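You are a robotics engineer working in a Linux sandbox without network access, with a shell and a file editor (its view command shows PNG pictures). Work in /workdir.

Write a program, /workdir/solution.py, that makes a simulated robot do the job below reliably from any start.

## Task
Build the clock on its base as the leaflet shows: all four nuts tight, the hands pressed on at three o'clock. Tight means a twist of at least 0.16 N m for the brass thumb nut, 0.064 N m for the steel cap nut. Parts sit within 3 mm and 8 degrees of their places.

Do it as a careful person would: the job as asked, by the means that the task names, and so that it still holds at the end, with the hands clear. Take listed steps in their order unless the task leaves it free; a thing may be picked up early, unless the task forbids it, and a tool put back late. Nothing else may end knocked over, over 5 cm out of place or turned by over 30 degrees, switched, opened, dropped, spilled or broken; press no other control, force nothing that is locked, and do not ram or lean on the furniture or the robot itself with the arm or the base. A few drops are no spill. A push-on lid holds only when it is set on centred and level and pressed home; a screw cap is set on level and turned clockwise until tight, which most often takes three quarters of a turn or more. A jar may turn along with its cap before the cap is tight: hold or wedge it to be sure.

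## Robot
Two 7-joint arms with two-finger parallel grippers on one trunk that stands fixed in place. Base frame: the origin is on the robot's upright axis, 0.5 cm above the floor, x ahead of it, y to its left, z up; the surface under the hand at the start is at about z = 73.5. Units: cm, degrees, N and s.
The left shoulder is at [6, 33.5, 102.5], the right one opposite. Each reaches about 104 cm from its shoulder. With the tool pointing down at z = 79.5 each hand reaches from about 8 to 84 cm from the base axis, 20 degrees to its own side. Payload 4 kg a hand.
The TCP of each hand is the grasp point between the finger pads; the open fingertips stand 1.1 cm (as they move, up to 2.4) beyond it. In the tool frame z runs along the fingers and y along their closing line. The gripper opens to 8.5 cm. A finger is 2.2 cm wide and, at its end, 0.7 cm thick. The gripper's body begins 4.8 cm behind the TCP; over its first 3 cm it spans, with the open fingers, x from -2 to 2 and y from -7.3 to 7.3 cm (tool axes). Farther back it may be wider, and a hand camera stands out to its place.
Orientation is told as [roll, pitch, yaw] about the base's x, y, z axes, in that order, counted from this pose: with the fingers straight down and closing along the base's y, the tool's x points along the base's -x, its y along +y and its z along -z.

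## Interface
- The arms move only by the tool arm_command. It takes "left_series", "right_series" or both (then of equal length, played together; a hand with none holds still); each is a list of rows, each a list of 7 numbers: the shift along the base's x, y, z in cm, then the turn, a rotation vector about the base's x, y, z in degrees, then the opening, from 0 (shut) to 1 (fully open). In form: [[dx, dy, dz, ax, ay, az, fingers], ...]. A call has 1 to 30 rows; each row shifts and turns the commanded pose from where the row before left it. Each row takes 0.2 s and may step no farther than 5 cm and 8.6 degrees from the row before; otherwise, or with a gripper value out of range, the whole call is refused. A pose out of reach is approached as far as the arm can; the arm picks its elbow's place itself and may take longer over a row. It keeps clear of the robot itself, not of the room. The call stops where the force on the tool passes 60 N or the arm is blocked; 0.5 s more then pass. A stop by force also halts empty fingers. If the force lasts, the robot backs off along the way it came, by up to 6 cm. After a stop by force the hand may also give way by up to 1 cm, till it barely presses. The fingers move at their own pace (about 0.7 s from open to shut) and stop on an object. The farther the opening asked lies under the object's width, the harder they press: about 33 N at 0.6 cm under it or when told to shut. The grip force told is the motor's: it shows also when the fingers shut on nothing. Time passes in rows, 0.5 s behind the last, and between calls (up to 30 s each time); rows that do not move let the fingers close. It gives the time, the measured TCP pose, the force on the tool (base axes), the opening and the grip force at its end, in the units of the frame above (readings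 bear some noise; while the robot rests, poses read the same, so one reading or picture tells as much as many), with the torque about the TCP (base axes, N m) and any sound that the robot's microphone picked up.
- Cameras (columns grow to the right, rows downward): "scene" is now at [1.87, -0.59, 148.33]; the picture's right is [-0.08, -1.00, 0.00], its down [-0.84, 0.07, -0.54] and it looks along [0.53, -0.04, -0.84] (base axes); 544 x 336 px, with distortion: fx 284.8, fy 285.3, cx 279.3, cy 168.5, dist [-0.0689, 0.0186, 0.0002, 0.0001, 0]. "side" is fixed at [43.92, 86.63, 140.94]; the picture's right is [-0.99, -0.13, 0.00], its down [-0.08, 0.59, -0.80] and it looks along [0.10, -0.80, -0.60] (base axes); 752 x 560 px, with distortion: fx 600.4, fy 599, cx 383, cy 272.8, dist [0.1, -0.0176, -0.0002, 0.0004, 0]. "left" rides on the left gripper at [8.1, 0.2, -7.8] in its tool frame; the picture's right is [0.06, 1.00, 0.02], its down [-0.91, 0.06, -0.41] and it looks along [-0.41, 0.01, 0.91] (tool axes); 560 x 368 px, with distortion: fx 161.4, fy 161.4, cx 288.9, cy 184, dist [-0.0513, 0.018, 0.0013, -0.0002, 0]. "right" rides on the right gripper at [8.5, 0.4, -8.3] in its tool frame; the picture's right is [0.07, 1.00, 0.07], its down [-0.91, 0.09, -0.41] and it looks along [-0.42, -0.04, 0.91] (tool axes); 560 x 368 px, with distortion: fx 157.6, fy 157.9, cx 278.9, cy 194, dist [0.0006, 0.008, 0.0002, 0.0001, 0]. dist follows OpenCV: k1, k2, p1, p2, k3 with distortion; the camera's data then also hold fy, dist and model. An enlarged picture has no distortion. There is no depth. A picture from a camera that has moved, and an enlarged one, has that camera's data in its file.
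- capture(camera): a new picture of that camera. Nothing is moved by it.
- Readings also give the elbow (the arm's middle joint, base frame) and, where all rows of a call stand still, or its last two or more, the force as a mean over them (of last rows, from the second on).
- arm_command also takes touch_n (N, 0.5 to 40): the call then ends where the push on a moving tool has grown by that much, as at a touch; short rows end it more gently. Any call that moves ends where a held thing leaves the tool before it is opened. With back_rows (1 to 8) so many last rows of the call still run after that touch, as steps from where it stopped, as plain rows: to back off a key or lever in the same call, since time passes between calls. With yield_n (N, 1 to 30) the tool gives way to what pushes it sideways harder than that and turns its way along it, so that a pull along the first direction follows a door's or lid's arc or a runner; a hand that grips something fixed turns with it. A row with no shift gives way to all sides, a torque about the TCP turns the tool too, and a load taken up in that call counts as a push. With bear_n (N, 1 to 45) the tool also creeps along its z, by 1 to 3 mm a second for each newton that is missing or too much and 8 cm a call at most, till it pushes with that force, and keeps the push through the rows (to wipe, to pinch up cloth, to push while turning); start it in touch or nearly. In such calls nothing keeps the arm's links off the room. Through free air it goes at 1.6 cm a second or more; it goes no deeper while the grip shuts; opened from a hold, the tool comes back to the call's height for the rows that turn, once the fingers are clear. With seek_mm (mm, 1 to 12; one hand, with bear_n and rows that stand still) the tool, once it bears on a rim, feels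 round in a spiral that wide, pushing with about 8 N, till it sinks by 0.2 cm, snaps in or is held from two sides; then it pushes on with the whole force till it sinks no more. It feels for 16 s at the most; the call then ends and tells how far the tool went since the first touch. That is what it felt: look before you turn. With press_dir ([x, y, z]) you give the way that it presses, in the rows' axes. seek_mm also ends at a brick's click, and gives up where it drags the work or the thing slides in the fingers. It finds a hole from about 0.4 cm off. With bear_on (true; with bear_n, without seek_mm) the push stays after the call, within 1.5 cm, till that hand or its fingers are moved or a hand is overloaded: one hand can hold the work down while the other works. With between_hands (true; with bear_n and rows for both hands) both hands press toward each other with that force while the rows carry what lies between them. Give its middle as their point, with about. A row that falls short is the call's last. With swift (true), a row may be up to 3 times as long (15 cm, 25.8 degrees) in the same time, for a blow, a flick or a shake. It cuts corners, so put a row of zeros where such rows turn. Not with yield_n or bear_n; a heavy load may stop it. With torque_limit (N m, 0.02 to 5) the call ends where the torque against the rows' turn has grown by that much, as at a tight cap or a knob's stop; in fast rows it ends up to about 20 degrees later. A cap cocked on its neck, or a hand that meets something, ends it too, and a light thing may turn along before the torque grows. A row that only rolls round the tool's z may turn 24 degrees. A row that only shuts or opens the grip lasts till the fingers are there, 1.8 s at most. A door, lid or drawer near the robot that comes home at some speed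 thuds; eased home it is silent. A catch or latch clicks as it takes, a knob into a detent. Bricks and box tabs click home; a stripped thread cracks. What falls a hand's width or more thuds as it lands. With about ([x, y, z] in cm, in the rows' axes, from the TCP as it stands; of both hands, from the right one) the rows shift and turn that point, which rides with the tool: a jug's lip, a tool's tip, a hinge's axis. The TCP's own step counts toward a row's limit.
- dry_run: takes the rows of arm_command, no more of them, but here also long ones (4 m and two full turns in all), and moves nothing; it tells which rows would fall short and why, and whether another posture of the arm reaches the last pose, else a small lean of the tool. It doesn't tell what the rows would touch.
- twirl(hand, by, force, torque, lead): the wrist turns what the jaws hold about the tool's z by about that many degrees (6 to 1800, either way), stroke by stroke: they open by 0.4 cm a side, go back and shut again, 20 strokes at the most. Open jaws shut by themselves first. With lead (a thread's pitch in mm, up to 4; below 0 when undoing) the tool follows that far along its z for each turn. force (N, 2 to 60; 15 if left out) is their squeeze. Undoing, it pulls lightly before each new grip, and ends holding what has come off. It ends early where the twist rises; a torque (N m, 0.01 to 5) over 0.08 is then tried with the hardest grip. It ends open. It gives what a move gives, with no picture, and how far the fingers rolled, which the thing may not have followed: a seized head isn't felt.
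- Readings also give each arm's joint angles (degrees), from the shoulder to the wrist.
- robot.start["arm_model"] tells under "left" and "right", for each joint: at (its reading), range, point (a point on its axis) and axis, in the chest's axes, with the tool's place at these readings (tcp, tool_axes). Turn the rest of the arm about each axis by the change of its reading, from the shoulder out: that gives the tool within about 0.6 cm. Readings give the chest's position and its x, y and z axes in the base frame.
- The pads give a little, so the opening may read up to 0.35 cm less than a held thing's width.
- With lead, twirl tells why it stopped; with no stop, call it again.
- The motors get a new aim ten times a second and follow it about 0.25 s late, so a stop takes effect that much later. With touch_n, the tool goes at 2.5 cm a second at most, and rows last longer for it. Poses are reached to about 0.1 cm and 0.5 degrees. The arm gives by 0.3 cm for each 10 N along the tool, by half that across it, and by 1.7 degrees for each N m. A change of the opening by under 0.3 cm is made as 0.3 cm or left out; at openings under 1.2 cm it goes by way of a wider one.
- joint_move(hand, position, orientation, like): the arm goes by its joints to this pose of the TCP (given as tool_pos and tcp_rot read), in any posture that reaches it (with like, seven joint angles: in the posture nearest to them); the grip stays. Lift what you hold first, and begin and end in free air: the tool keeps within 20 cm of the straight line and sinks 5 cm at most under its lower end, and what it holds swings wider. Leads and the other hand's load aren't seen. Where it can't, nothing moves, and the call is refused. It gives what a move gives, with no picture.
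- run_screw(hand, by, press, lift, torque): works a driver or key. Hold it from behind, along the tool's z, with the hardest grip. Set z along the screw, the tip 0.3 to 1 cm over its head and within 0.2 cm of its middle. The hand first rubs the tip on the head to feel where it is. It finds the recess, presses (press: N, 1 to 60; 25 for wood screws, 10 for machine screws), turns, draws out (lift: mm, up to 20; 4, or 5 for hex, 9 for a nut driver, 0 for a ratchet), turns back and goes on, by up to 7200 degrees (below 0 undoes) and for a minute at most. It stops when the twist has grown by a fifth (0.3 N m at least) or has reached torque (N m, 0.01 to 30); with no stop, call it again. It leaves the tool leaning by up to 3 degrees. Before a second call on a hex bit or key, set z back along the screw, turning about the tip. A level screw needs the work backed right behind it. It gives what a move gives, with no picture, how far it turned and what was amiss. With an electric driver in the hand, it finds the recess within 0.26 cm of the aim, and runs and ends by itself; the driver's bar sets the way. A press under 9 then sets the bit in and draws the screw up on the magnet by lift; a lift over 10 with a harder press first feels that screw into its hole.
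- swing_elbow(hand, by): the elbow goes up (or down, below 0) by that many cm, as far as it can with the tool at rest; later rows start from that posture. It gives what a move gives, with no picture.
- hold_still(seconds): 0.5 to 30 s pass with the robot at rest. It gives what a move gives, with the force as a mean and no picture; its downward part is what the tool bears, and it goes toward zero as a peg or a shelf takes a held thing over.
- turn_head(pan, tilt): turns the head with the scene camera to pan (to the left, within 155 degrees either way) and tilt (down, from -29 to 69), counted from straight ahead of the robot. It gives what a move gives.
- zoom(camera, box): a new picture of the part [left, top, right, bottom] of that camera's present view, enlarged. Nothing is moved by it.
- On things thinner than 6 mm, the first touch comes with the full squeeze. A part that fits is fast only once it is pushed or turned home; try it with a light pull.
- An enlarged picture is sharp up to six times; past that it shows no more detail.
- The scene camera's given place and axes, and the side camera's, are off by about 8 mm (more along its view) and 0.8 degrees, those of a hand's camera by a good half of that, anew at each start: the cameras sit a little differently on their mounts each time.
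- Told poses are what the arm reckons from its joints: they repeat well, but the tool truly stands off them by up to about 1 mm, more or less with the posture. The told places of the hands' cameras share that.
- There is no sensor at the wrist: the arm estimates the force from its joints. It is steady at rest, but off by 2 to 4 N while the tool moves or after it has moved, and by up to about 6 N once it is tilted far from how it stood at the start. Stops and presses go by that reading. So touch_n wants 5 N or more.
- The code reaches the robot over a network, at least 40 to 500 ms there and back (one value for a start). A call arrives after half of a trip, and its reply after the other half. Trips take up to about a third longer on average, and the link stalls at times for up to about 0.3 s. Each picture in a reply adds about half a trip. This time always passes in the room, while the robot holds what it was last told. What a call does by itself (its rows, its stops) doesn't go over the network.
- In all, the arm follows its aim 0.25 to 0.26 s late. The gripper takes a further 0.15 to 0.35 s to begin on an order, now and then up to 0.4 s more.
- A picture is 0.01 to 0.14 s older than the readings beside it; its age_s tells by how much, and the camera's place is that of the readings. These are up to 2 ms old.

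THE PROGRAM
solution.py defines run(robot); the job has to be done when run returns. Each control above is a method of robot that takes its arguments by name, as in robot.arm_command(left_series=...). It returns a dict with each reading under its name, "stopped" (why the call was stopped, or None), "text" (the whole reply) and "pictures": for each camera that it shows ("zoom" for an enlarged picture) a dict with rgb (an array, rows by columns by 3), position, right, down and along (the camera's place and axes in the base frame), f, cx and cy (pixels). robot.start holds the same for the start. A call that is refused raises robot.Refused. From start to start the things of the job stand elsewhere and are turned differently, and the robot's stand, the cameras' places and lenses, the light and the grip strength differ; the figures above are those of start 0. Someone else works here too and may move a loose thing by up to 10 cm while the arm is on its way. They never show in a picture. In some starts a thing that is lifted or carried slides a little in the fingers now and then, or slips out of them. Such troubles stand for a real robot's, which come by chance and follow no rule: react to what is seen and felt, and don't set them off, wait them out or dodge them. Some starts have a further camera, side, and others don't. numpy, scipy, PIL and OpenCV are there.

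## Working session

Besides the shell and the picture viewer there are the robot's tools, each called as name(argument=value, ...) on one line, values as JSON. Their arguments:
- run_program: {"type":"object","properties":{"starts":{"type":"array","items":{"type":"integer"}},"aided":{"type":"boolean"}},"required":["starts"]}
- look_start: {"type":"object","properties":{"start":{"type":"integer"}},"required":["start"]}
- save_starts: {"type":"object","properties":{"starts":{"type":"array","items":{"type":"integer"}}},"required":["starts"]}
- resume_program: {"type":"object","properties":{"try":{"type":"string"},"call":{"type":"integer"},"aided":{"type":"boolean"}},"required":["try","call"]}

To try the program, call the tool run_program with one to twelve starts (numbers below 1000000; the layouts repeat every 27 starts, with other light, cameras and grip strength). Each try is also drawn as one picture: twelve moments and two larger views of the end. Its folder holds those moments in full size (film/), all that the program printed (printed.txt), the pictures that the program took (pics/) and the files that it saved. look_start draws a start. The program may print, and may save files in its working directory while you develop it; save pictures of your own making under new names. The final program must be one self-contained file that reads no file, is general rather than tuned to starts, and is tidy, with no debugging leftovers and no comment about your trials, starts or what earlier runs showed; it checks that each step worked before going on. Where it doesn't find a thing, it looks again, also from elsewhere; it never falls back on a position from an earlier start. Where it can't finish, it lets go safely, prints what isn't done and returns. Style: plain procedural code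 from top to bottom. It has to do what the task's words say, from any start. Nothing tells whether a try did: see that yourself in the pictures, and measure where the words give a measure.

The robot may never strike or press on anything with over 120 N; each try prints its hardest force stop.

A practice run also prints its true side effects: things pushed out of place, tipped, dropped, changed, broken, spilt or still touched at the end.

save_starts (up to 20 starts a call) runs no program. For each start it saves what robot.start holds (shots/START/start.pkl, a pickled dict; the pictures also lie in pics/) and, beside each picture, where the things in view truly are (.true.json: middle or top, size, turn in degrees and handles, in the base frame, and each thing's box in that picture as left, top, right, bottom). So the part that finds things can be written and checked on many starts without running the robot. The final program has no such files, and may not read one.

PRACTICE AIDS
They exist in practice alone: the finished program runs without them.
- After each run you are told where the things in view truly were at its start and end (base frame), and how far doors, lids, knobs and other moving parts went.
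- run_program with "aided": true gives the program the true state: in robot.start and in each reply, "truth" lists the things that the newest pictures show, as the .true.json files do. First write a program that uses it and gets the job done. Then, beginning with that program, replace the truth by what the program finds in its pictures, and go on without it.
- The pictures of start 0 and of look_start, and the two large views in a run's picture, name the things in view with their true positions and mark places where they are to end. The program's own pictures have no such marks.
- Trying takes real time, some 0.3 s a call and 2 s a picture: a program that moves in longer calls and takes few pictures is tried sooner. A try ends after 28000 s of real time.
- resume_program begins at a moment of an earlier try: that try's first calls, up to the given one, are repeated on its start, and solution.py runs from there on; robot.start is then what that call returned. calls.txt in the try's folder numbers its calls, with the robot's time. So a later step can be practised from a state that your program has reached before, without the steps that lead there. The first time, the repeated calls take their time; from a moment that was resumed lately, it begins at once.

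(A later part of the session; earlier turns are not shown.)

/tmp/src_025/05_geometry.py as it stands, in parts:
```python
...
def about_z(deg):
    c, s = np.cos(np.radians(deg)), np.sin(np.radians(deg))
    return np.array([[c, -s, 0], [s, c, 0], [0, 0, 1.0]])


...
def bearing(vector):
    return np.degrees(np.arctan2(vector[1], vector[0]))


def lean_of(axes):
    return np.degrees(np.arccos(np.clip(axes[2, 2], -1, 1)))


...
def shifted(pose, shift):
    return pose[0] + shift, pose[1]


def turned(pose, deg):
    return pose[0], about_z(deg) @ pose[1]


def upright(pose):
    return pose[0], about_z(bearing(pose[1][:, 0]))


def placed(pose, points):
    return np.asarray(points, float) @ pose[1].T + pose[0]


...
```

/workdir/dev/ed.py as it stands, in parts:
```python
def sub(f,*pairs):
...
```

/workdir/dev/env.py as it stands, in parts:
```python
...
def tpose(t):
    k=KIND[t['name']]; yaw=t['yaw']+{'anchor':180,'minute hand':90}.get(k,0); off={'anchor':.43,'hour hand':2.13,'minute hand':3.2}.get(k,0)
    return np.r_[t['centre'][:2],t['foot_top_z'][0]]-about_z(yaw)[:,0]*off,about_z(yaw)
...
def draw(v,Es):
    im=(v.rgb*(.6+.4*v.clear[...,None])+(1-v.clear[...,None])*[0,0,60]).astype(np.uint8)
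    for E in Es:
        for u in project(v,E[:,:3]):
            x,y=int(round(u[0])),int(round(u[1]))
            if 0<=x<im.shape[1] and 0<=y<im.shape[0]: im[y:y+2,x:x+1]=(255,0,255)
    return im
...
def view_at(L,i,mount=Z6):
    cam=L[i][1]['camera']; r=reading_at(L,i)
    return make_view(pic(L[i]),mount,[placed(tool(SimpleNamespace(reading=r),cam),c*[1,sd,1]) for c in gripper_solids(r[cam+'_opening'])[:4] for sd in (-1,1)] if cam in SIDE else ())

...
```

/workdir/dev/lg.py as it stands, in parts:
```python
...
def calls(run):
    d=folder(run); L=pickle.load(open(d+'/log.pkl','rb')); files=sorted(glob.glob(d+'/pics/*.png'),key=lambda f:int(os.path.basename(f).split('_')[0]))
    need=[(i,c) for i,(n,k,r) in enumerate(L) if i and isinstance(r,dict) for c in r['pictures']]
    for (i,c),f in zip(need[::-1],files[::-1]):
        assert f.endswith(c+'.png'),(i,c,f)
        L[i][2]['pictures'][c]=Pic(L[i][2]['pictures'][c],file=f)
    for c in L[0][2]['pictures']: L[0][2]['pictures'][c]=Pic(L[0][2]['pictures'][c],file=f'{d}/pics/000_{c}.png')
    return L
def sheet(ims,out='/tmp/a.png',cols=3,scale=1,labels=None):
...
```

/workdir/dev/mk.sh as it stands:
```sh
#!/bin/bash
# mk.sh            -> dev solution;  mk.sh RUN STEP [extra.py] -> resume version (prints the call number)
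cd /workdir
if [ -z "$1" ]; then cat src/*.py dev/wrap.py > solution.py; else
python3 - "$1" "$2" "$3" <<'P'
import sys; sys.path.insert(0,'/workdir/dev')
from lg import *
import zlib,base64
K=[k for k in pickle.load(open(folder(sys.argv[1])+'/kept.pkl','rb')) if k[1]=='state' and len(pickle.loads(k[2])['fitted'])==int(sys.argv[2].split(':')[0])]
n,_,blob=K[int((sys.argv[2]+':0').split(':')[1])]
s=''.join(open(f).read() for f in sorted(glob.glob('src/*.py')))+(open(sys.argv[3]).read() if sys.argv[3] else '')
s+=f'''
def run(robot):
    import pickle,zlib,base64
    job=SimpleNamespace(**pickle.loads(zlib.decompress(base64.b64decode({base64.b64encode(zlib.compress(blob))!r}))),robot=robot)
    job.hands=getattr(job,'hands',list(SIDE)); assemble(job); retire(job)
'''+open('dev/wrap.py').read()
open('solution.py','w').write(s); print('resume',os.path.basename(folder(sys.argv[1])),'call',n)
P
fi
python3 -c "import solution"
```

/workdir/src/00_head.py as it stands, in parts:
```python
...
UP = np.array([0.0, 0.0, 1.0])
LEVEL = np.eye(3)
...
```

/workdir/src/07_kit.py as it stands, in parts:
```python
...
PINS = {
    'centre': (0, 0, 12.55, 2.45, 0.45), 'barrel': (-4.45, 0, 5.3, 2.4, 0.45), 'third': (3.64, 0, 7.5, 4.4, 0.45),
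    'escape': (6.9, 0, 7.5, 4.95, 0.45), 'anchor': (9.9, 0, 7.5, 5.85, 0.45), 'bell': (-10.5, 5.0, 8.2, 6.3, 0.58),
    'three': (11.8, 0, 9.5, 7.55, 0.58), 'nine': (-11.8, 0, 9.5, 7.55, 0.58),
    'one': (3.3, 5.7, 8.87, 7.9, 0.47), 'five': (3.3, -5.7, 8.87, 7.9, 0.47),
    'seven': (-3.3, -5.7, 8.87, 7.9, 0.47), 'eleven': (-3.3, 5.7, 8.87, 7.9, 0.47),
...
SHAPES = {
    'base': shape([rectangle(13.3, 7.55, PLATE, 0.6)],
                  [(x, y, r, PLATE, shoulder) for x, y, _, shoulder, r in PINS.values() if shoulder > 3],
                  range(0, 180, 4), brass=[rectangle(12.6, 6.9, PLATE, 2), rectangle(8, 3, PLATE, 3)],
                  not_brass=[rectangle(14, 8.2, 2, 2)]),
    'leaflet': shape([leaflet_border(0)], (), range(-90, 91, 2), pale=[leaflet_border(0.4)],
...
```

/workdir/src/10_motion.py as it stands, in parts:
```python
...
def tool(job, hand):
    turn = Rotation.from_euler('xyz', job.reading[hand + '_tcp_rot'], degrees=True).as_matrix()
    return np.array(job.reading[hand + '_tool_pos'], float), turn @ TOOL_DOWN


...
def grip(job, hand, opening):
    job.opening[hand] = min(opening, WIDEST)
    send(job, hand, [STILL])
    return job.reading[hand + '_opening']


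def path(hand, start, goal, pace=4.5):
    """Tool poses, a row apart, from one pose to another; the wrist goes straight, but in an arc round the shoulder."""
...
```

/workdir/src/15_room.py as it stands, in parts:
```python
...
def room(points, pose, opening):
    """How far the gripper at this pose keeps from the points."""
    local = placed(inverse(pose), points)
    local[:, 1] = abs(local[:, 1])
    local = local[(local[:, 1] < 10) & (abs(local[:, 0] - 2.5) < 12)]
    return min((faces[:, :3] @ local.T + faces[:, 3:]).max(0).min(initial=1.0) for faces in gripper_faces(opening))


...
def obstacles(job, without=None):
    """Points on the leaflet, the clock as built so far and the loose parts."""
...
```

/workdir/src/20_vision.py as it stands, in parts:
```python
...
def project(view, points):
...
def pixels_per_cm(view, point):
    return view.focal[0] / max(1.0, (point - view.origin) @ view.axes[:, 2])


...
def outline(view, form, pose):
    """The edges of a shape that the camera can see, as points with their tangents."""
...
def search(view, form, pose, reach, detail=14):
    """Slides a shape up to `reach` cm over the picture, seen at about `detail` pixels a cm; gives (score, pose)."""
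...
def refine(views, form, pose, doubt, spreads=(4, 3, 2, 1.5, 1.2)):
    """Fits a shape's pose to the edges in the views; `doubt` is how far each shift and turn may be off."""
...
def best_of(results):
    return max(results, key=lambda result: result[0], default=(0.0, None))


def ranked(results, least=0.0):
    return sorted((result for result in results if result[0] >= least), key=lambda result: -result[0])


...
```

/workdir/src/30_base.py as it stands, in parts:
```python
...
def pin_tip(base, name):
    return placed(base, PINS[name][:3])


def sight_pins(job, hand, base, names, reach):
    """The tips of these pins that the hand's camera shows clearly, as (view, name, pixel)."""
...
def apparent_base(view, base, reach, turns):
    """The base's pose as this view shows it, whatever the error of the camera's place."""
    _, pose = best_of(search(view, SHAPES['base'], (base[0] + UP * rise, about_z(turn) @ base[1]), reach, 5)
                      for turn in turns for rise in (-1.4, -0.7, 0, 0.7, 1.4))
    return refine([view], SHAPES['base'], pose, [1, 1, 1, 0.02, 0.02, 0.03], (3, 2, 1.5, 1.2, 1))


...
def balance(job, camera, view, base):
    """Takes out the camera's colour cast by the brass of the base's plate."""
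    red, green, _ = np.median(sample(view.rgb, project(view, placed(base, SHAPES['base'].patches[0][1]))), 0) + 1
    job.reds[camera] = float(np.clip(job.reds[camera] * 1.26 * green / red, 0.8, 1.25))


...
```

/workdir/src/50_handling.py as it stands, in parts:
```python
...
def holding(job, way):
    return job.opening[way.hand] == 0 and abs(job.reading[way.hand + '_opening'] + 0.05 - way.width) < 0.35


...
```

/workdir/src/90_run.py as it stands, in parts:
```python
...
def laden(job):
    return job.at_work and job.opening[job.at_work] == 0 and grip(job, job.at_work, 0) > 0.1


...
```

```bash
cd /workdir && cat dev/env.py dev/lg.py dev/n.sh dev/ed.py; dev/n.sh 31 218 "calibrate|blind|table" | head -30; ls runs/031_start218 | head; head -40 runs/031_start218/calls.txt | cut -c1-150
```

```text
import sys,glob,time; sys.path.insert(0,'/workdir/dev')
from lg import *
for _f in sorted(glob.glob('/workdir/src/*.py')): exec(compile(open(_f).read(),_f,'exec'),globals())
np.set_printoptions(precision=3,suppress=True,linewidth=200)
Z6=np.zeros(6)
KIND={'spring barrel':'barrel','centre wheel':'centre wheel','copper third wheel':'third wheel','steel escape wheel':'escape wheel','black anchor':'anchor','clock bell':'bell','small hour wheel':'hour wheel','brass thumb nut':'thumb nut','short hour hand':'hour hand','long minute hand':'minute hand','steel cap nut':'cap nut','brass bridge':'bridge','dial ring':'dial','clock base':'base'}
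def tpose(t):
    k=KIND[t['name']]; yaw=t['yaw']+{'anchor':180,'minute hand':90}.get(k,0); off={'anchor':.43,'hour hand':2.13,'minute hand':3.2}.get(k,0)
    return np.r_[t['centre'][:2],t['foot_top_z'][0]]-about_z(yaw)[:,0]*off,about_z(yaw)
def crop(v,Es,P,half,size=200):
    c=project(v,P); sc=size/2/(half*pixels_per_cm(v,P)); M=np.array([[sc,0,size/2-sc*c[0]],[0,sc,size/2-sc*c[1]]])
    im=cv2.warpAffine((v.rgb*(.6+.4*v.clear[...,None])+(1-v.clear[...,None])*[0,0,60]).astype(np.uint8),M,(size,size),flags=cv2.INTER_CUBIC)
    for E in Es:
        for u in project(v,E[:,:3])*sc+M[:,2]:
            x,y=int(round(u[0])),int(round(u[1]))
            if 0<=x<size and 0<=y<size: im[y,x]=(255,0,255)
    return im
def draw(v,Es):
    im=(v.rgb*(.6+.4*v.clear[...,None])+(1-v.clear[...,None])*[0,0,60]).astype(np.uint8)
    for E in Es:
        for u in project(v,E[:,:3]):
            x,y=int(round(u[0])),int(round(u[1]))
            if 0<=x<im.shape[1] and 0<=y<im.shape[0]: im[y:y+2,x:x+1]=(255,0,255)
    return im
def reading_at(L,i):
    while not(isinstance(L[i][2],dict) and 'left_tool_pos' in L[i][2]): i-=1
    return L[i][2]
def view_at(L,i,mount=Z6):
    cam=L[i][1]['camera']; r=reading_at(L,i)
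    return make_view(pic(L[i]),mount,[placed(tool(SimpleNamespace(reading=r),cam),c*[1,sd,1]) for c in gripper_solids(r[cam+'_opening'])[:4] for sd in (-1,1)] if cam in SIDE else ())

def note(*a): print(*a)
def off_truth(*a): return ''
def kept(run): return pickle.load(open(folder(run)+'/kept.pkl','rb'))
def inspections(runs,kinds=None):
    for run in runs:
        L=calls(run)
        for n,tag,k in kept(run):
            if tag=='inspect' and (kinds is None or k[0] in kinds):
                idx=[i for i in range(n+1) if L[i][0] in('zoom','capture')][-2:]
                T=[tpose(t) for i in idx for t in L[i][2].get('truth',[]) if KIND.get(t['name'])==k[0]]
                yield SimpleNamespace(run=run,n=n,kind=k[0],pose=k[1],views=[view_at(L,i,k[2]) for i in idx],true=min(T,key=lambda t:norm(t[0]-k[1][0])) if T else None)
import pickle,sys,glob,os,numpy as np
from PIL import Image, ImageDraw
def load(n): return pickle.load(open(glob.glob(f'/workdir/runs/{int(n):03d}_*/log.pkl')[0],'rb'))
def folder(run):
    a,_,b=str(run).partition('_'); return sorted(glob.glob(f'/workdir/runs/{int(a):03d}_start{b or "*"}'))[0]
class Pic(dict):
    def __missing__(s,k):
        if k=='rgb': return np.array(Image.open(s['file']).convert('RGB'))
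        raise KeyError(k)
def calls(run):
    d=folder(run); L=pickle.load(open(d+'/log.pkl','rb')); files=sorted(glob.glob(d+'/pics/*.png'),key=lambda f:int(os.path.basename(f).split('_')[0]))
    need=[(i,c) for i,(n,k,r) in enumerate(L) if i and isinstance(r,dict) for c in r['pictures']]
    for (i,c),f in zip(need[::-1],files[::-1]):
        assert f.endswith(c+'.png'),(i,c,f)
        L[i][2]['pictures'][c]=Pic(L[i][2]['pictures'][c],file=f)
    for c in L[0][2]['pictures']: L[0][2]['pictures'][c]=Pic(L[0][2]['pictures'][c],file=f'{d}/pics/000_{c}.png')
    return L
def sheet(ims,out='/tmp/a.png',cols=3,scale=1,labels=None):
    ims=[Image.fromarray(i) for i in ims]
    if scale!=1: ims=[i.resize((int(i.width*scale),int(i.height*scale)),Image.LANCZOS) for i in ims]
    w=max(i.width for i in ims);h=max(i.height for i in ims)
    M=Image.new('RGB',(w*min(cols,len(ims)),h*((len(ims)+cols-1)//cols)))
    for k,i in enumerate(ims):
        i=i.convert('RGB')
        if labels: ImageDraw.Draw(i).text((3,3),str(labels[k]),fill=(255,255,0))
        M.paste(i,((k%cols)*w,(k//cols)*h))
    M.save(out)
def pic(c): return next(iter(c[2]['pictures'].values()))
if __name__=='__main__':
    L=calls(sys.argv[1]); idx=[]
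    for a in sys.argv[2].split(','):
        lo,_,hi=a.partition('-'); idx+=[i for i in range(int(lo),min(len(L),int(hi or lo)+1)) if isinstance(L[i][2],dict) and L[i][2]['pictures']]
    sheet([pic(L[i])['rgb'] for i in idx],'/tmp/a.png',int(sys.argv[3]) if len(sys.argv)>3 else 3,float(sys.argv[4]) if len(sys.argv)>4 else 1,idx)
#!/bin/bash
# n.sh RUN START [grep pattern] [from call] [to call]
awk -v a=${4:-0} -v b=${5:-99999} '/^#/{n=substr($1,2)+0} n>=a&&n<=b' /workdir/runs/$(printf %03d $1)_start$2/notes.txt | grep -E "${3:-.}" | sed -e 's/  */ /g; s/\([^0-9]\)0\./\1./g; s/ t[0-9]* / /' | cut -c1-${W:-140}
def sub(f,*pairs):
    f='/workdir/'+(f if '/' in f else __import__('glob').glob('src/'+f+'*',root_dir='/workdir')[0]); s=open(f).read()
    for a,b in zip(pairs[::2],pairs[1::2]):
        if isinstance(a,tuple):
            i=s.index(a[0]); j=s.index(a[1],i+1) if a[1] else len(s); s=s[:i]+b+s[j:]
        else:
            assert s.count(a)==1,(f,s.count(a),a); s=s.replace(a,b)
    open(f,'w').write(s)
#9 table .58 [91.04 -9.18 75.05]
#25 calibrate left 7 [-.02 .03 -.03 -.15 .09 .04] [ 73.47 -14.75 73.7 ] [.01 .02]
#32 calibrate left 9 [ .19 .25 -.01 -.19 .14 -.02] [ 73.58 -15.03 73.78] [.01 .2 ]
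#41 calibrate left 7 [-.03 .37 -.58 -.23 .16 -.2 ] [ 73.41 -14.82 74.33] [.01 .4 ]
#49 calibrate left 8 [-.04 .36 -.63 -.2 .17 -.08] [ 73.43 -14.82 74.38] [.01 .38]
#57 calibrate left 6 [-.05 .36 -.58 -.19 .21 -.12] [ 73.43 -14.82 74.33] [.02 .38]
#69 calibrate right 6 [ .01 -. .01 .37 .36 .12] [ 73.81 -14.67 74.59] [.01 .02]
#78 calibrate right 8 [ .35 -.11 .1 .43 .32 .21] [ 73.5 -14.83 74.47] [.01 .06]
#86 calibrate right 7 [ .36 -.11 .11 .4 .28 .24] [ 73.5 -14.82 74.46] [.01 .07]
#94 calibrate right 8 [ .34 -.05 .22 .43 .27 .66] [ 73.47 -14.78 74.34] [.01 .19]
#102 calibrate right 7 [ .35 -.02 .15 .55 .28 .52] [ 73.48 -14.79 74.41] [.02 .1 ]
#108 table .55 [93.96 -9.21 74.41]
calls.txt
film
film.png
kept.pkl
log.pkl
notes.txt
pics
printed.txt
solution.py
1 1.1 s arm_command
2 7.9 s joint_move
3 8.9 s arm_command
4 18.3 s joint_move
5 19.5 s turn_head
6 19.7 s capture
7 22.7 s zoom
8 24.1 s turn_head
9 24.3 s capture
10 34.5 s arm_command
11 37.0 s arm_command
12 37.1 s zoom
13 37.5 s zoom
14 37.9 s zoom
15 38.2 s zoom
16 38.7 s zoom
17 39.1 s zoom
18 39.4 s zoom
19 39.8 s zoom
20 40.1 s zoom
21 40.5 s zoom
22 40.9 s zoom
23 41.2 s zoom
24 41.6 s zoom
25 42.0 s zoom
26 44.9 s arm_command
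27 45.1 s zoom
28 45.5 s zoom
29 45.8 s zoom
30 46.2 s zoom
31 46.6 s zoom
32 47.0 s zoom
33 49.7 s arm_command
34 49.9 s zoom
35 50.3 s zoom
36 50.7 s zoom
37 51.0 s zoom
38 51.5 s zoom
39 51.9 s zoom
40 52.2 s zoom
```

```bash
cd /workdir && python3 dev/lg.py 31_218 7,12-25 4 0.7
```

```text
(no output)
```

View /tmp/a.png

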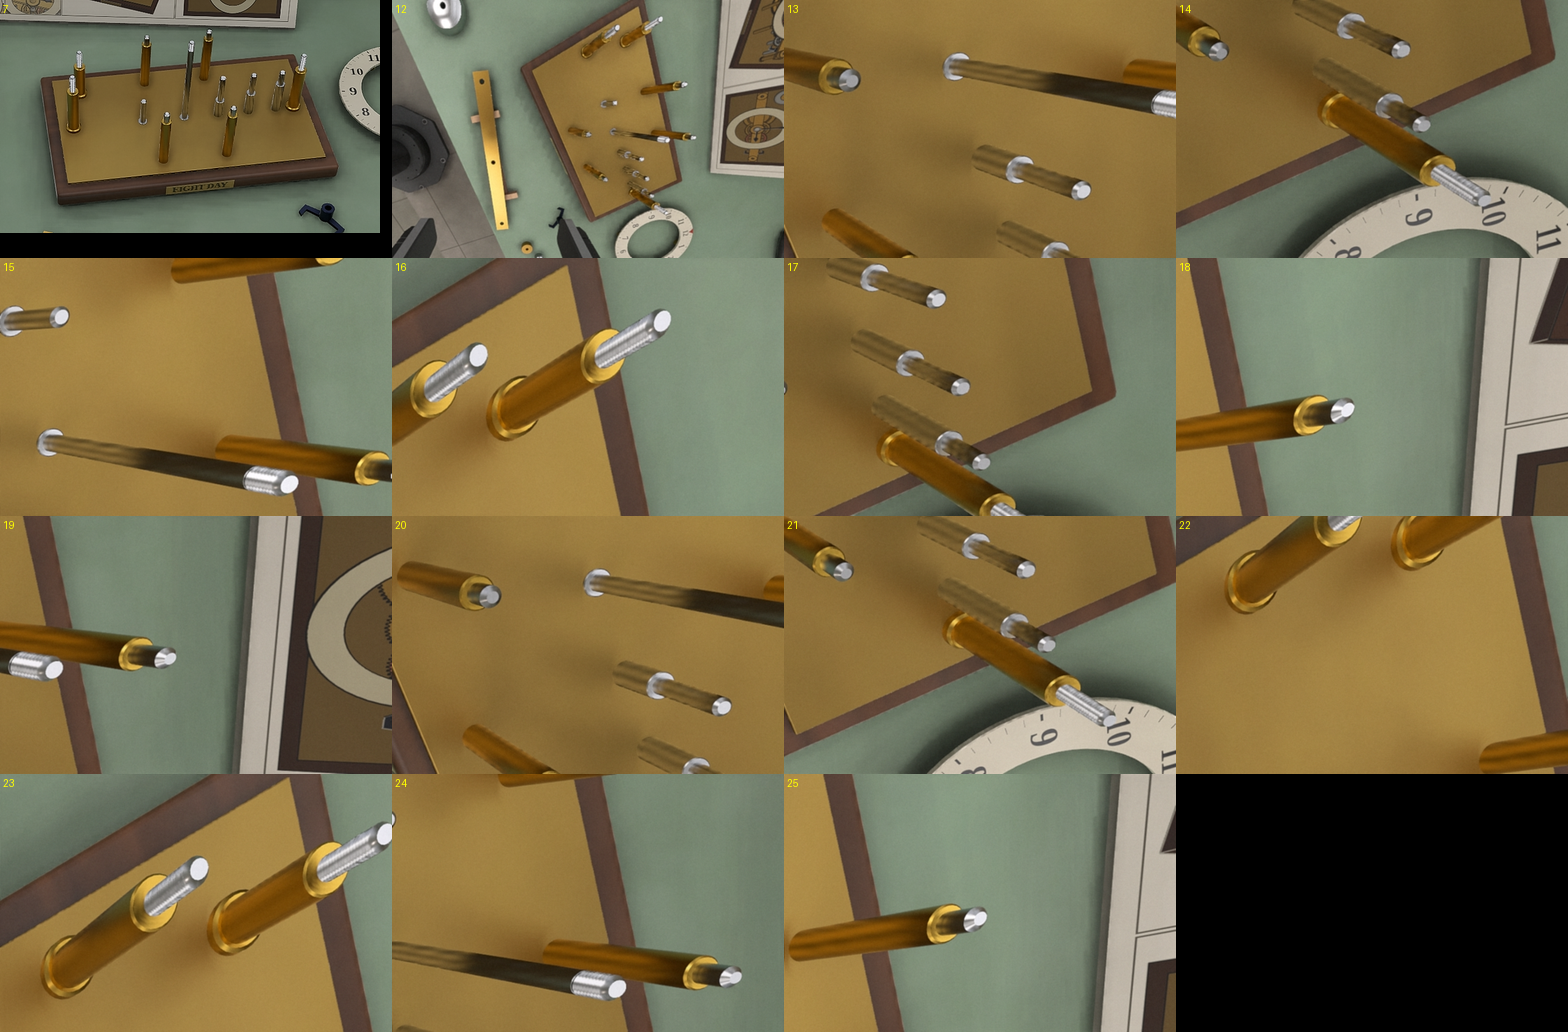

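```bash
cd /workdir/dev && cat > t_way.py <<'E'
from env import *
L=calls('31_218')
v=view_at(L,12)
T=[tpose(t) for t in L[12][2]['truth'] if t['name']=='clock base'][0]
print(T[0],bearing(T[1][:,0]))
ims=[]
for half in (0,180):
    for turn in (-3,-1.5,0,1.5,3):
        print(half,turn,[ (round(s,2)) for s,p in (search(v,SHAPES['base'],(T[0]+UP*r,about_z(turn+half)@T[1]),4,5) for r in (-1.4,-.7,0,.7,1.4))])
    s,p=apparent_base(v,turned(T,half),4,(-3,-1.5,0,1.5,3)); print(half,s,p[0]-T[0],bearing(p[1][:,0]),lean_of(p[1]))
    ims.append(draw(v,[outline(v,SHAPES['base'],p)]))
v7=view_at(L,7)
for half in (0,180):
    s,p=apparent_base(v7,turned(T,half),4,(-3,0,3)); print('scene',half,s,p[0]-T[0],bearing(p[1][:,0]),lean_of(p[1]))
    if half==0: B=upright(p)
for half in (0,180):
    s,p=apparent_base(v,turned(B,half),4,(-3,-1.5,0,1.5,3)); print(half,s,p[0]-T[0],bearing(p[1][:,0]),lean_of(p[1]))
    ims.append(draw(v,[outline(v,SHAPES['base'],p)]))
sheet(ims,cols=2,scale=1.3)
E
python3 t_way.py
```

```text
[ 73.5 -14.8  74.4] -86.0
0 -3 [0.39, 0.46, 0.45, 0.41, 0.34]
0 -1.5 [0.52, 0.58, 0.56, 0.47, 0.37]
0 0 [0.55, 0.63, 0.59, 0.51, 0.4]
0 1.5 [0.43, 0.55, 0.55, 0.44, 0.37]
0 3 [0.35, 0.46, 0.46, 0.4, 0.33]
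0 0.7679587438031226 [ 0.011  0.193 -0.841] -86.37707951912778 0.454359154713301
180 -3 [0.37, 0.43, 0.42, 0.39, 0.32]
180 -1.5 [0.49, 0.54, 0.5, 0.43, 0.35]
180 0 [0.51, 0.59, 0.53, 0.46, 0.38]
180 1.5 [0.39, 0.52, 0.51, 0.4, 0.36]
180 3 [0.32, 0.42, 0.42, 0.37, 0.33]
180 0.6998101605359053 [ 0.009  0.189 -0.834] 93.64138265250841 0.5132725845624163
scene 0 0.8392832646301889 [-0.999 -0.135  0.668] -86.2184504382728 0.876823970061448
scene 180 0.7558156765290108 [-0.979 -0.138  0.648] 93.76875236038953 0.8587419675816104
0 0.5949758273338095 [-0.231  0.287  0.082] -86.39794327186515 1.1582705804841886
180 0.7002299817729289 [ 0.01   0.19  -0.837] 93.63104974664182 0.4943904016065134
```

View /tmp/a.png

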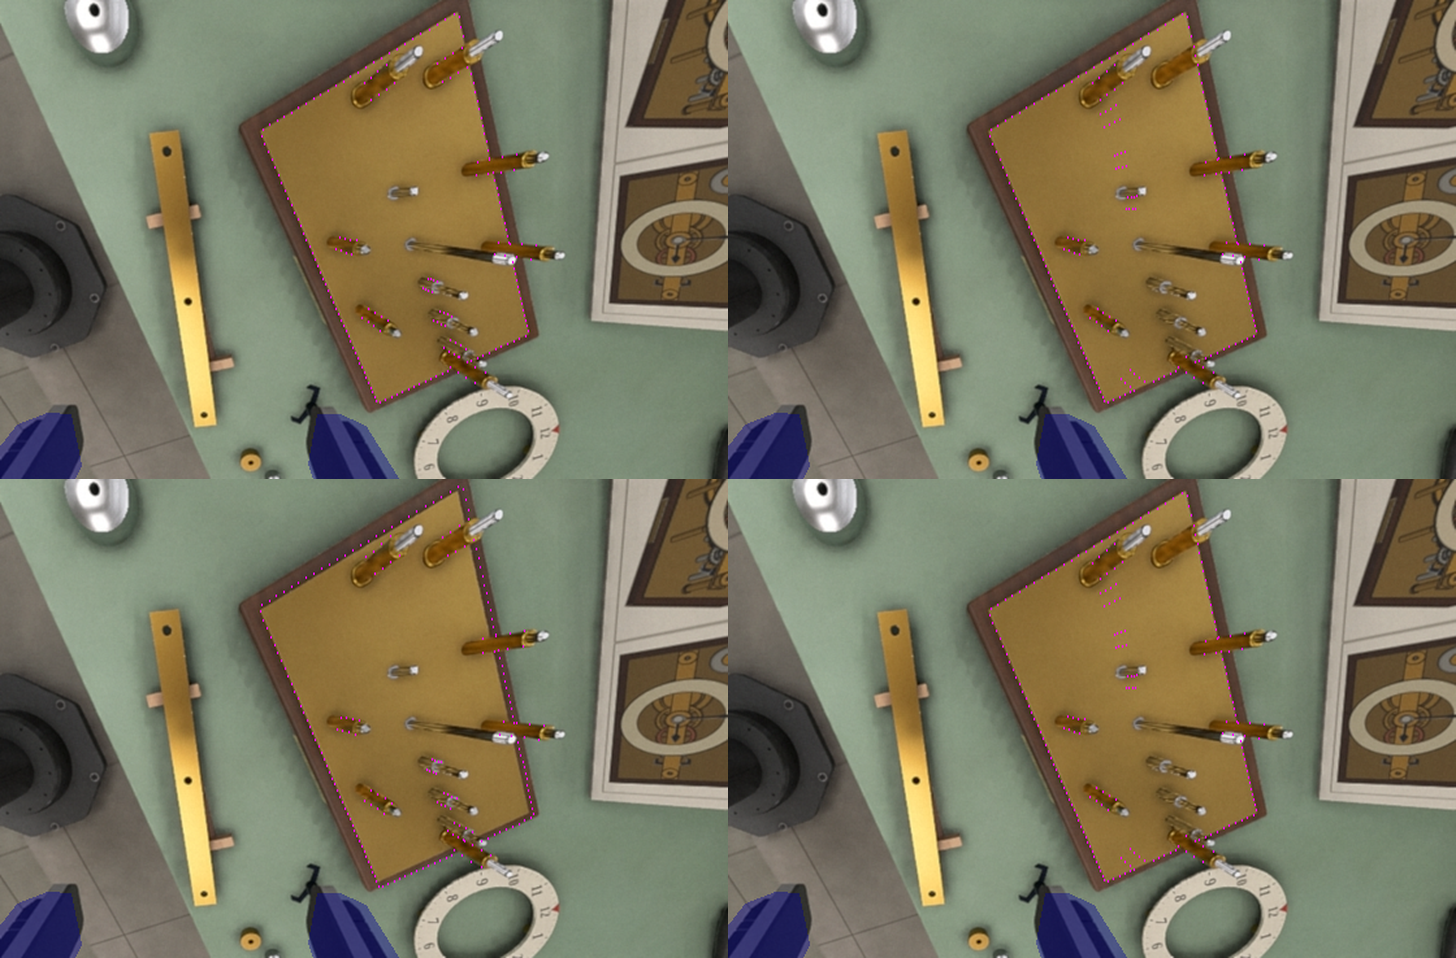

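```bash
cd /workdir && grep -h " calibrate " runs/02[5-9]_*/notes.txt runs/03*/notes.txt | awk '{print $5}' | sort -n | uniq -c | tr '\n' ';'; echo; cd dev; python3 - <<'E'
from ed import sub
sub('30', ('def apparent_base', 'def mount_from'), '''def apparent_base(view, base, reach, turns):
    """The base's (score, pose) as this view shows it, whatever the error of the camera's place."""
    form = SHAPES['base']
    starts = ranked(search(view, form, shifted(turned(base, turn), UP * rise), reach, 5)
                    for turn in turns for rise in np.arange(-2.8, 2.9, 0.7))
    fits = [refine([view], form, pose, [1, 1, 1, 0.02, 0.02, 0.03], (3, 2, 1.5, 1.2, 1)) for _, pose in starts[:5]]
    return max(fits, key=lambda result: result[0] * search(view, form, result[1], 0, 5)[0])


''', ('    bases = [apparent_base', '    return max(sightings, key=len)'), '''    _, seen = apparent_base(view, job.base, 4, (-3, -1.5, 0, 1.5, 3))
    sightings = [sight_pins(job, hand, (seen[0], seen[1] @ about_z(half)), list(PINS), 0.3) for half in job.ways_round]
    counts = [len(found) for found in sightings]
    if max(counts) >= 5:
        balance(job, hand, view, seen)
    if max(counts) >= 9 and np.ptp(counts) >= 3:
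        job.base, job.ways_round = turned(job.base, job.ways_round[np.argmax(counts)]), (0,)
''')
E
cat > t_way.py <<'E'
from env import *
import re
def old(view, base, reach, turns):
    _, pose = best_of(search(view, SHAPES['base'], (base[0] + UP * rise, about_z(turn) @ base[1]), reach, 5)
                      for turn in turns for rise in (-1.4, -0.7, 0, 0.7, 1.4))
    return refine([view], SHAPES['base'], pose, [1, 1, 1, 0.02, 0.02, 0.03], (3, 2, 1.5, 1.2, 1))
rng=np.random.default_rng(0); R=[]
for d in sorted(glob.glob('/workdir/runs/03[01]_*')+glob.glob('/workdir/runs/02[89]_*')):
    run=os.path.basename(d).replace('_start','_')
    if not os.path.exists(d+'/notes.txt'): continue
    N=[int(m) for m in re.findall(r'#(\d+) t\d+ calibrate',open(d+'/notes.txt').read())]
    if not N: continue
    L=calls(run)
    for n in N:
        i=n
        while L[i-1][0] in('zoom','capture'): i-=1
        T=[tpose(t) for t in L[i][2].get('truth',[]) if t['name']=='clock base']
        if not T: continue
        T=T[0]; v=view_at(L,i); tips=np.array([pin_tip((0,LEVEL),k) for k in ('centre','three','nine','one','five','seven','eleven')])
        ref=apparent_base(v,T,4,(-1,0,1))
        half=rng.choice([0,180]); B=shifted(turned(T,half+rng.normal()*1.2),rng.normal(size=3)*[1,1,.9])
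        e=[]
        for f in (old,apparent_base):
            s,p=f(v,B,4,(-3,-1.5,0,1.5,3)); p=(p[0],p[1]@about_z(half))
            e.append(norm(project(v,placed(p,tips))-project(v,placed(ref[1],tips)),axis=1).max()/pixels_per_cm(v,placed(ref[1],tips[0])))
        R.append(e+[ref[0]])
        if e[1]>0.25: print(run,i,np.round(e,2),round(ref[0],2),round(s,2))
R=np.array(R); print(len(R),(R[:,:2]>0.25).mean(0),np.percentile(R[:,2],[0,5,50]))
E
time python3 t_way.py
```

```text
      2 6;      7 7;      6 8;     15 9;     67 10;     93 11;    130 12;
030_212 61 [0.56 1.32] 0.79 0.55
030_214 32 [1.53 0.91] 0.7 0.48
030_214 48 [1.31 0.59] 0.8 0.72
030_268 69 [0.74 0.53] 0.75 0.52
031_217 12 [1.41 0.59] 0.77 0.6
031_217 51 [1.52 1.52] 0.77 0.51
031_221 95 [1.11 1.11] 0.73 0.58
031_223 49 [0.39 0.62] 0.77 0.6
031_223 60 [0.68 0.68] 0.77 0.54
200 [0.115 0.045] [0.673 0.709 0.753]
real	0m46.415s
user	0m44.267s
sys	0m0.493s
```

```bash
cd /workdir/dev; python3 - <<'E'
from ed import sub
sub('30', 'starts[:5]]', 'starts[:8]]', 'apparent_base(view, job.base, 4, (-3, -1.5, 0, 1.5, 3))', 'apparent_base(view, job.base, 5, range(-5, 6))')
sub('dev/t_way.py','f(v,B,4,(-3,-1.5,0,1.5,3))','f(v,B,5,range(-5,6))')
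E
time python3 t_way.py; cd ..; for s in 220; do W=170 dev/n.sh 31 $s "DROP|==|LOST|>>|gate|lowered" | tail -60; done
```

```text
030_212 61 [0.67 1.32] 0.79 0.55
030_214 32 [0.96 0.96] 0.7 0.49
030_214 48 [1.62 0.59] 0.8 0.72
030_268 69 [0.74 0.55] 0.75 0.52
031_217 12 [0.56 0.56] 0.77 0.61
031_221 95 [1.11 0.97] 0.73 0.59
031_223 49 [0.12 0.36] 0.77 0.66
200 [0.105 0.035] [0.673 0.707 0.753]
#138 == barrel barrel direct left .9 [10. -. .] [-27.95 -. ] 5.45 6.85
#170 gate 0 -.55 [1.8, 1.8, 1.1]
#171 lowered .16 0 [.0, 1.3, 4.8] 5.36
#177 == centre wheel centre direct left 1.46 [20. 12. -.] [-17.95 12. ] 1.25 2.65
#203 gate 0 -.52 [2.1, -.4, 2.2]
#205 lowered .32 0 [.6, -.1, 4.9] 1.16
#211 == third wheel third direct left .06 [20. -. .] [-58. -.] 1.25 2.65
#223 >> ['stopped in row 13 (left hand): the held thing left the tool; the commanded pose is now the measured ']
#224 LOST third wheel
#259 == third wheel third RELAY left 10.67 [ 4.2 -25.53 3.63] [22.82 64. ] 4.85 6.25
#284 == third wheel third direct left .06 [-39.98 -. . ] [-58. -.] 1.25 2.65
#310 gate 0 -.53 [1.4, .2, 2.6]
#311 lowered .05 0 [.7, 1.2, 2.9] 1.16
#317 == escape wheel escape direct left .85 [ . 12. .] [-47.92 12. ] 1.25 2.65
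#341 gate 0 -.58 [.0, .7, 2.3]
#342 lowered .16 0 [.3, 1.3, 4.1] 1.2
#348 == anchor anchor direct left 1.57 [-124.5 -. . ] [79.54 -. ] 1.25 2.65
#361 DROP anchor [-1.4 -7.57 . ]
#362 >> ['heard: thud']
#365 LOST anchor
#400 == anchor anchor RELAY left 30.0 [-43.12 -2.16 .19] [-37.17 -10. ] 4.68 5.28
#410 LOST anchor
#474 == anchor anchor RELAY left 30.04 [-43.22 -2.12 .25] [-37.17 -10. ] 4.68 5.28
#497 == anchor anchor RELAY right 9.44 [143.15 -17.14 -.09] [98.81 64. ] 4.68 6.08
#522 == anchor anchor direct left 2.96 [-58.78 22. . ] [-55.46 22. ] 1.25 2.65
#549 gate 0 -.43 [-.1, -.7, 2.1]
#550 lowered -.04 .7 [-.2, -.6, 1.1] 1.2
#556 == bell bell direct left .04 [-40. -. .] [12.03 -. ] 4.8 6.2
#566 >> ['stopped in row 6 (left hand): the held thing left the tool; the commanded pose is now the measured o']
#567 LOST bell
#600 == bell bell direct left .09 [-.01 -. . ] [12.03 -. ] 4.8 6.2
#612 DROP bell [-1.58 -.34 . ]
#616 LOST bell
#687 == bell bell RELAY left 14.45 [ 68.91 -49.18 -1.37] [21. 64.] 4.8 6.2
#698 LOST bell
#768 == bell bell RELAY left 14.88 [129.27 -50.86 -.88] [22.82 64. ] 4.8 6.2
#778 >> ['stopped in row 6 (left hand): the held thing left the tool; the commanded pose is now the measured o']
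#780 >> ['stopped in row 24 (left hand): the held thing left the tool; the commanded pose is now the measured ']
#793 LOST bell
#863 == bell bell RELAY left 13.57 [-127.2 -54.56 15.26] [-77.54 64. ] 4.8 6.2
#889 LOST bell
#917 == bell bell RELAY left 16.45 [ 89.61 -39.88 -.5 ] [-89.27 64. ] 4.8 6.2
#940 == bell bell direct left .25 [90.64 22.9 1.94] [-14.46 -. ] 4.8 6.2
#981 gate 0 5.13 [.7, -.7, 4.8]
#996 >> ['the left tool went since the first touch: [.37, -.16, -2.1]', 'stopped in row 3 (left hand): it sank and bears again, or is held from two sides; the commanded p
#996 gate 1 3.02 [-.6, 1.4, 3.6]
#1010 >> ['the left tool went since the first touch: [.4, .81, -.05]']
#1010 gate 2 2.62 [-.3, .5, 11.3]
#1025 >> ['the left tool went since the first touch: [.03, -.02, -.01]']
#1025 gate 3 2.62 [1.8, -3.7, 9.9]
#1040 == bell bell RELAY left 15.76 [-150.07 -39.63 -. ] [-89.27 64. ] 4.8 6.2
#1064 LOST bell
#1093 == bell bell RELAY left 15.87 [ 99.57 -40.19 -.58] [-86.56 64. ] 4.8 6.2
#1105 >> ['stopped in row 13 (left hand): the held thing left the tool; the commanded pose is now the measured ']
#1115 == bell bell RELAY left 15.88 [-59.49 -39.7 .9 ] [-86.56 64. ] 4.8 6.2
#1137 LOST bell
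real	1m13.492s
user	1m10.422s
sys	0m0.743s
```

```bash
cd /workdir; W=170 dev/n.sh 31 220 . 768 800; python3 dev/lg.py 31_220 770-792,935-980 5 0.55
```

```text
#768 examine bell .69 lean 178.97 gap 2.34 [65.61 29.16 79.17] off [.01 .06 2.07] tilt 180
#768 == bell bell RELAY left 14.88 [129.27 -50.86 -.88] [22.82 64. ] 4.8 6.2
#770 spot bell .28 off [.02 .04 2.07] tilt 180
#774 inspect bell .43 off [.01 .04 2.08] tilt 180 lean 178.97
#777 take bell [ .05 -.12 .04] 4.76 False
#778 >> ['stopped in row 6 (left hand): the held thing left the tool; the commanded pose is now the measured o']
#780 >> ['stopped in row 24 (left hand): the held thing left the tool; the commanded pose is now the measured ']
#785 set down [22.82 64. . ] [ 1.28 17.3 2.75] lean 132.0 .0
#793 examine bell .17 lean 108.22 gap 4.76 [53.61 20.06 81.98] off [-.59 .16 3.88] tilt 169
#793 LOST bell
#797 follow .75 [-6.22 -6.96 .5 ]
#797 table .74 [89.73 22.21 74.72]
```

View /tmp/a.png

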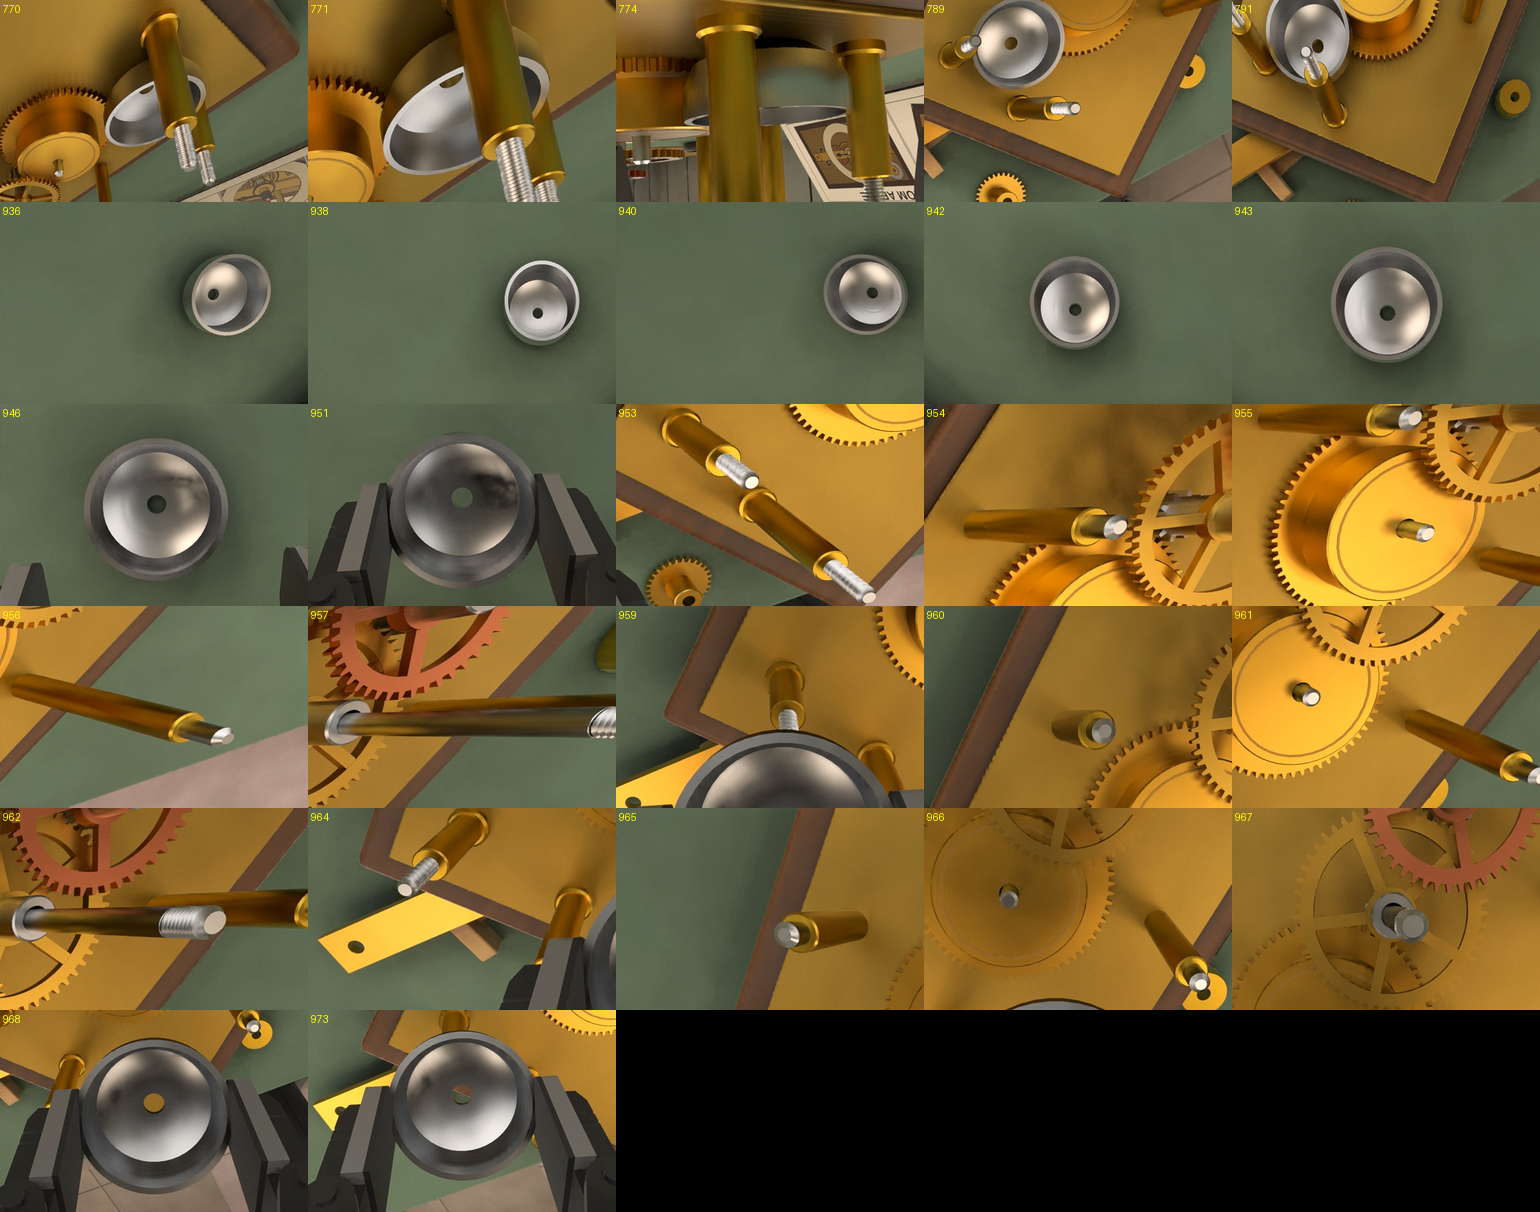

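```bash
cd /workdir/dev; cat t_ex.py; python3 - <<'E'
from env import *
L=calls('31_220')
for i in list(range(775,786))+list(range(160,166)):
    r=L[i][2]
    if 'left_force' in r: print(i,L[i][0],r['left_tool_pos'],r['left_force'],r['left_moment'],r['left_opening'],r['stopped'] and r['stopped'][:60])
E
cd ..; W=170 dev/n.sh 31 220 "examine|set down" 880 1140
```

```text
from env import *
import env
def note(*a,keep=None): print(*[round(float(x),2) if isinstance(x,(float,np.floating)) else x for x in a])
env.note=note
def state_at(run,n):
    return SimpleNamespace(**pickle.loads([k for k in kept(run) if k[1]=='state' and k[0]<=n][-1][2]))
def redo(run,n):
    L=calls(run); job=state_at(run,n); kind,pose,mounts=[k[2] for k in kept(run) if k[0]==n and k[1]=='examine'][0][:3]
    idx=[i for i in range(n+1) if L[i][0] in('zoom','capture')][-3:]; views=[]
    for i in idx:
        cam=L[i][1]['camera']; job.reading=reading_at(L,i)
        views.append(make_view(pic(L[i]),mounts[cam],own_screens(job,cam),job.reds[cam]))
    env.views_round=lambda *a: views
    T=[t for i in idx for t in L[i][2].get('truth') or [] if KIND.get(t['name'])==kind]
    hint=(np.r_[pose[0][:2],job.base[0][2]+1],LEVEL)
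    t0=time.time(); s,p=examine(job,kind,hint); print('time',time.time()-t0,[(t['centre'],t['tilt']) for t in T[:1]])
    return job,kind,p,views
if __name__=='__main__':
    job,kind,p,views=redo(sys.argv[1],int(sys.argv[2]))
    job.loose=[x for x in job.loose if x.kind!=kind]; enter(job,kind,p); part=job.loose[-1]; step=STEPS[len(job.fitted)]
    w=plan(job,part,p,step); print('plan',w.cost)
    if w.cost==np.inf: w=relay(job,part,step); print('relay',w and w.cost)
    if w: print(w.hand,tool_angles(w.hand,*w.take),w.opening)
    sheet([draw(v,[outline(v,FALLEN[kind],p)]) for v in views])
775 arm_command [63.08, 32.1, 80.78] [2.2, 1.5, 1.4] [-0.25, 0.3, -0.01] 6.24 None
776 arm_command [64.57, 30.57, 79.16] [2.4, 1.7, 2.4] [0.03, 0.43, 0.07] 6.24 None
777 arm_command [64.27, 30.76, 79.28] [-5.5, 6.0, 6.5] [-0.25, 0.33, 0.04] 4.76 None
778 arm_command [64.17, 29.94, 81.89] [2.9, 1.1, 0.4] [-0.47, 0.27, -0.06] 1.12 stopped in row 6 (left hand): the held thing left the tool; 
779 arm_command [64.17, 29.94, 81.89] [3.5, 0.6, -0.3] [-0.37, 0.27, -0.02] 1.12 None
780 arm_command [49.52, 17.82, 84.15] [0.5, 0.4, 2.6] [-0.02, 0.12, 0.14] 0.0 stopped in row 24 (left hand): the held thing left the tool;
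781 arm_command [49.5, 17.85, 81.3] [0.0, 0.3, 3.0] [0.04, 0.24, -0.04] 0.0 stopped in row 9 (left hand): the force on the tool changed 
782 arm_command [49.51, 17.84, 81.3] [0.2, 0.4, 2.7] [0.02, 0.14, 0.07] 0.0 stopped in row 2 (left hand): the force on the tool changed 
783 arm_command [49.52, 17.85, 81.3] [0.2, 0.9, 2.4] [-0.02, 0.07, 0.07] 0.0 stopped in row 2 (left hand): the force on the tool changed 
784 arm_command [49.51, 17.84, 81.3] [-0.1, 1.1, 2.2] [-0.02, -0.01, 0.15] 0.0 stopped in row 3 (left hand): the force on the tool changed 
785 arm_command [49.51, 17.84, 81.3] [0.1, 1.2, 2.5] [-0.13, 0.03, 0.11] 0.0 stopped in row 3 (left hand): the force on the tool changed 
161 arm_command [64.36, 23.51, 91.68] [0.8, 0.5, 0.6] [0.07, 0.1, 0.07] 5.36 None
162 arm_command [64.39, 23.54, 82.98] [0.0, -0.9, 1.7] [0.29, 0.01, 0.0] 5.36 None
164 arm_command [64.42, 23.47, 83.04] [0.1, -0.9, 1.4] [0.2, -0.01, 0.05] 5.36 None
165 arm_command [64.49, 23.54, 83.07] [0.2, -0.7, 0.7] [0.11, -0.04, -0.01] 5.36 None
#881 set down [-77.54 64. -. ] [-.04 -.05 -.1 ] lean 56.3 4.8
#889 examine bell .17 lean 111.15 gap .41 [50.23 37.23 77.64] off [-.17 .93 2.84] tilt 180
#917 examine bell .75 lean 179.6 gap .04 [50.43 36.34 76.87] off [.03 .04 2.07] tilt 180
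#932 set down [-89.27 64. . ] [ .02 -.02 .01] lean 75.9 4.64
#940 examine bell .35 lean 22.98 gap .06 [68.56 28.49 75.72] off [.16 .29 .92] tilt 180
#1032 set down [-9.18 -. . ] [-.03 -.04 2.13] lean 3.22 4.64
#1040 examine bell .76 lean 179.63 gap .02 [47.14 -.52 76.89] off [.04 .08 2.09] tilt 180
#1056 set down [-89.27 64. . ] [-.05 .05 .05] lean 76.1 4.76
#1064 examine bell .32 lean 4.93 gap -.08 [67.85 27.62 74.89] off [ .05 -.48 .09] tilt 180
#1093 examine bell .75 lean 179.52 gap .0 [67.86 28.2 76.87] off [.06 .1 2.07] tilt 180
#1107 set down [-86.56 64. . ] [-7.55 7.75 -.06] lean 156.2 .0
#1115 examine bell .73 lean 179.25 gap -.03 [62.59 42.84 76.84] off [-.01 .04 2.04] tilt 180
#1129 set down [-86.56 64. . ] [-.04 .02 .01] lean 76.1 4.72
#1137 examine bell .32 lean 27.18 gap -2.71 [67.87 30.87 73.15] off [ .27 -.83 -1.65] tilt 180
```

```bash
cd /workdir/dev; python3 - <<'E'
from ed import sub
sub('90', ('def laden', 'def press_on'), '''def laden(job):
    """Whether the working hand holds a part. Fingers that have lost it and shut on something else let go."""
    hand = job.at_work
    if not hand or job.opening[hand] > 0 or grip(job, hand, 0) < 0.1:
        return False
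    if not holding(job, job.way) and room(obstacles(job, job.way.part), tool(job, hand), 0) < 0.2:
        grip(job, hand, job.way.opening)
    return job.opening[hand] == 0


''')
E
cd ..; dev/mk.sh
```

```text
(no output)
```

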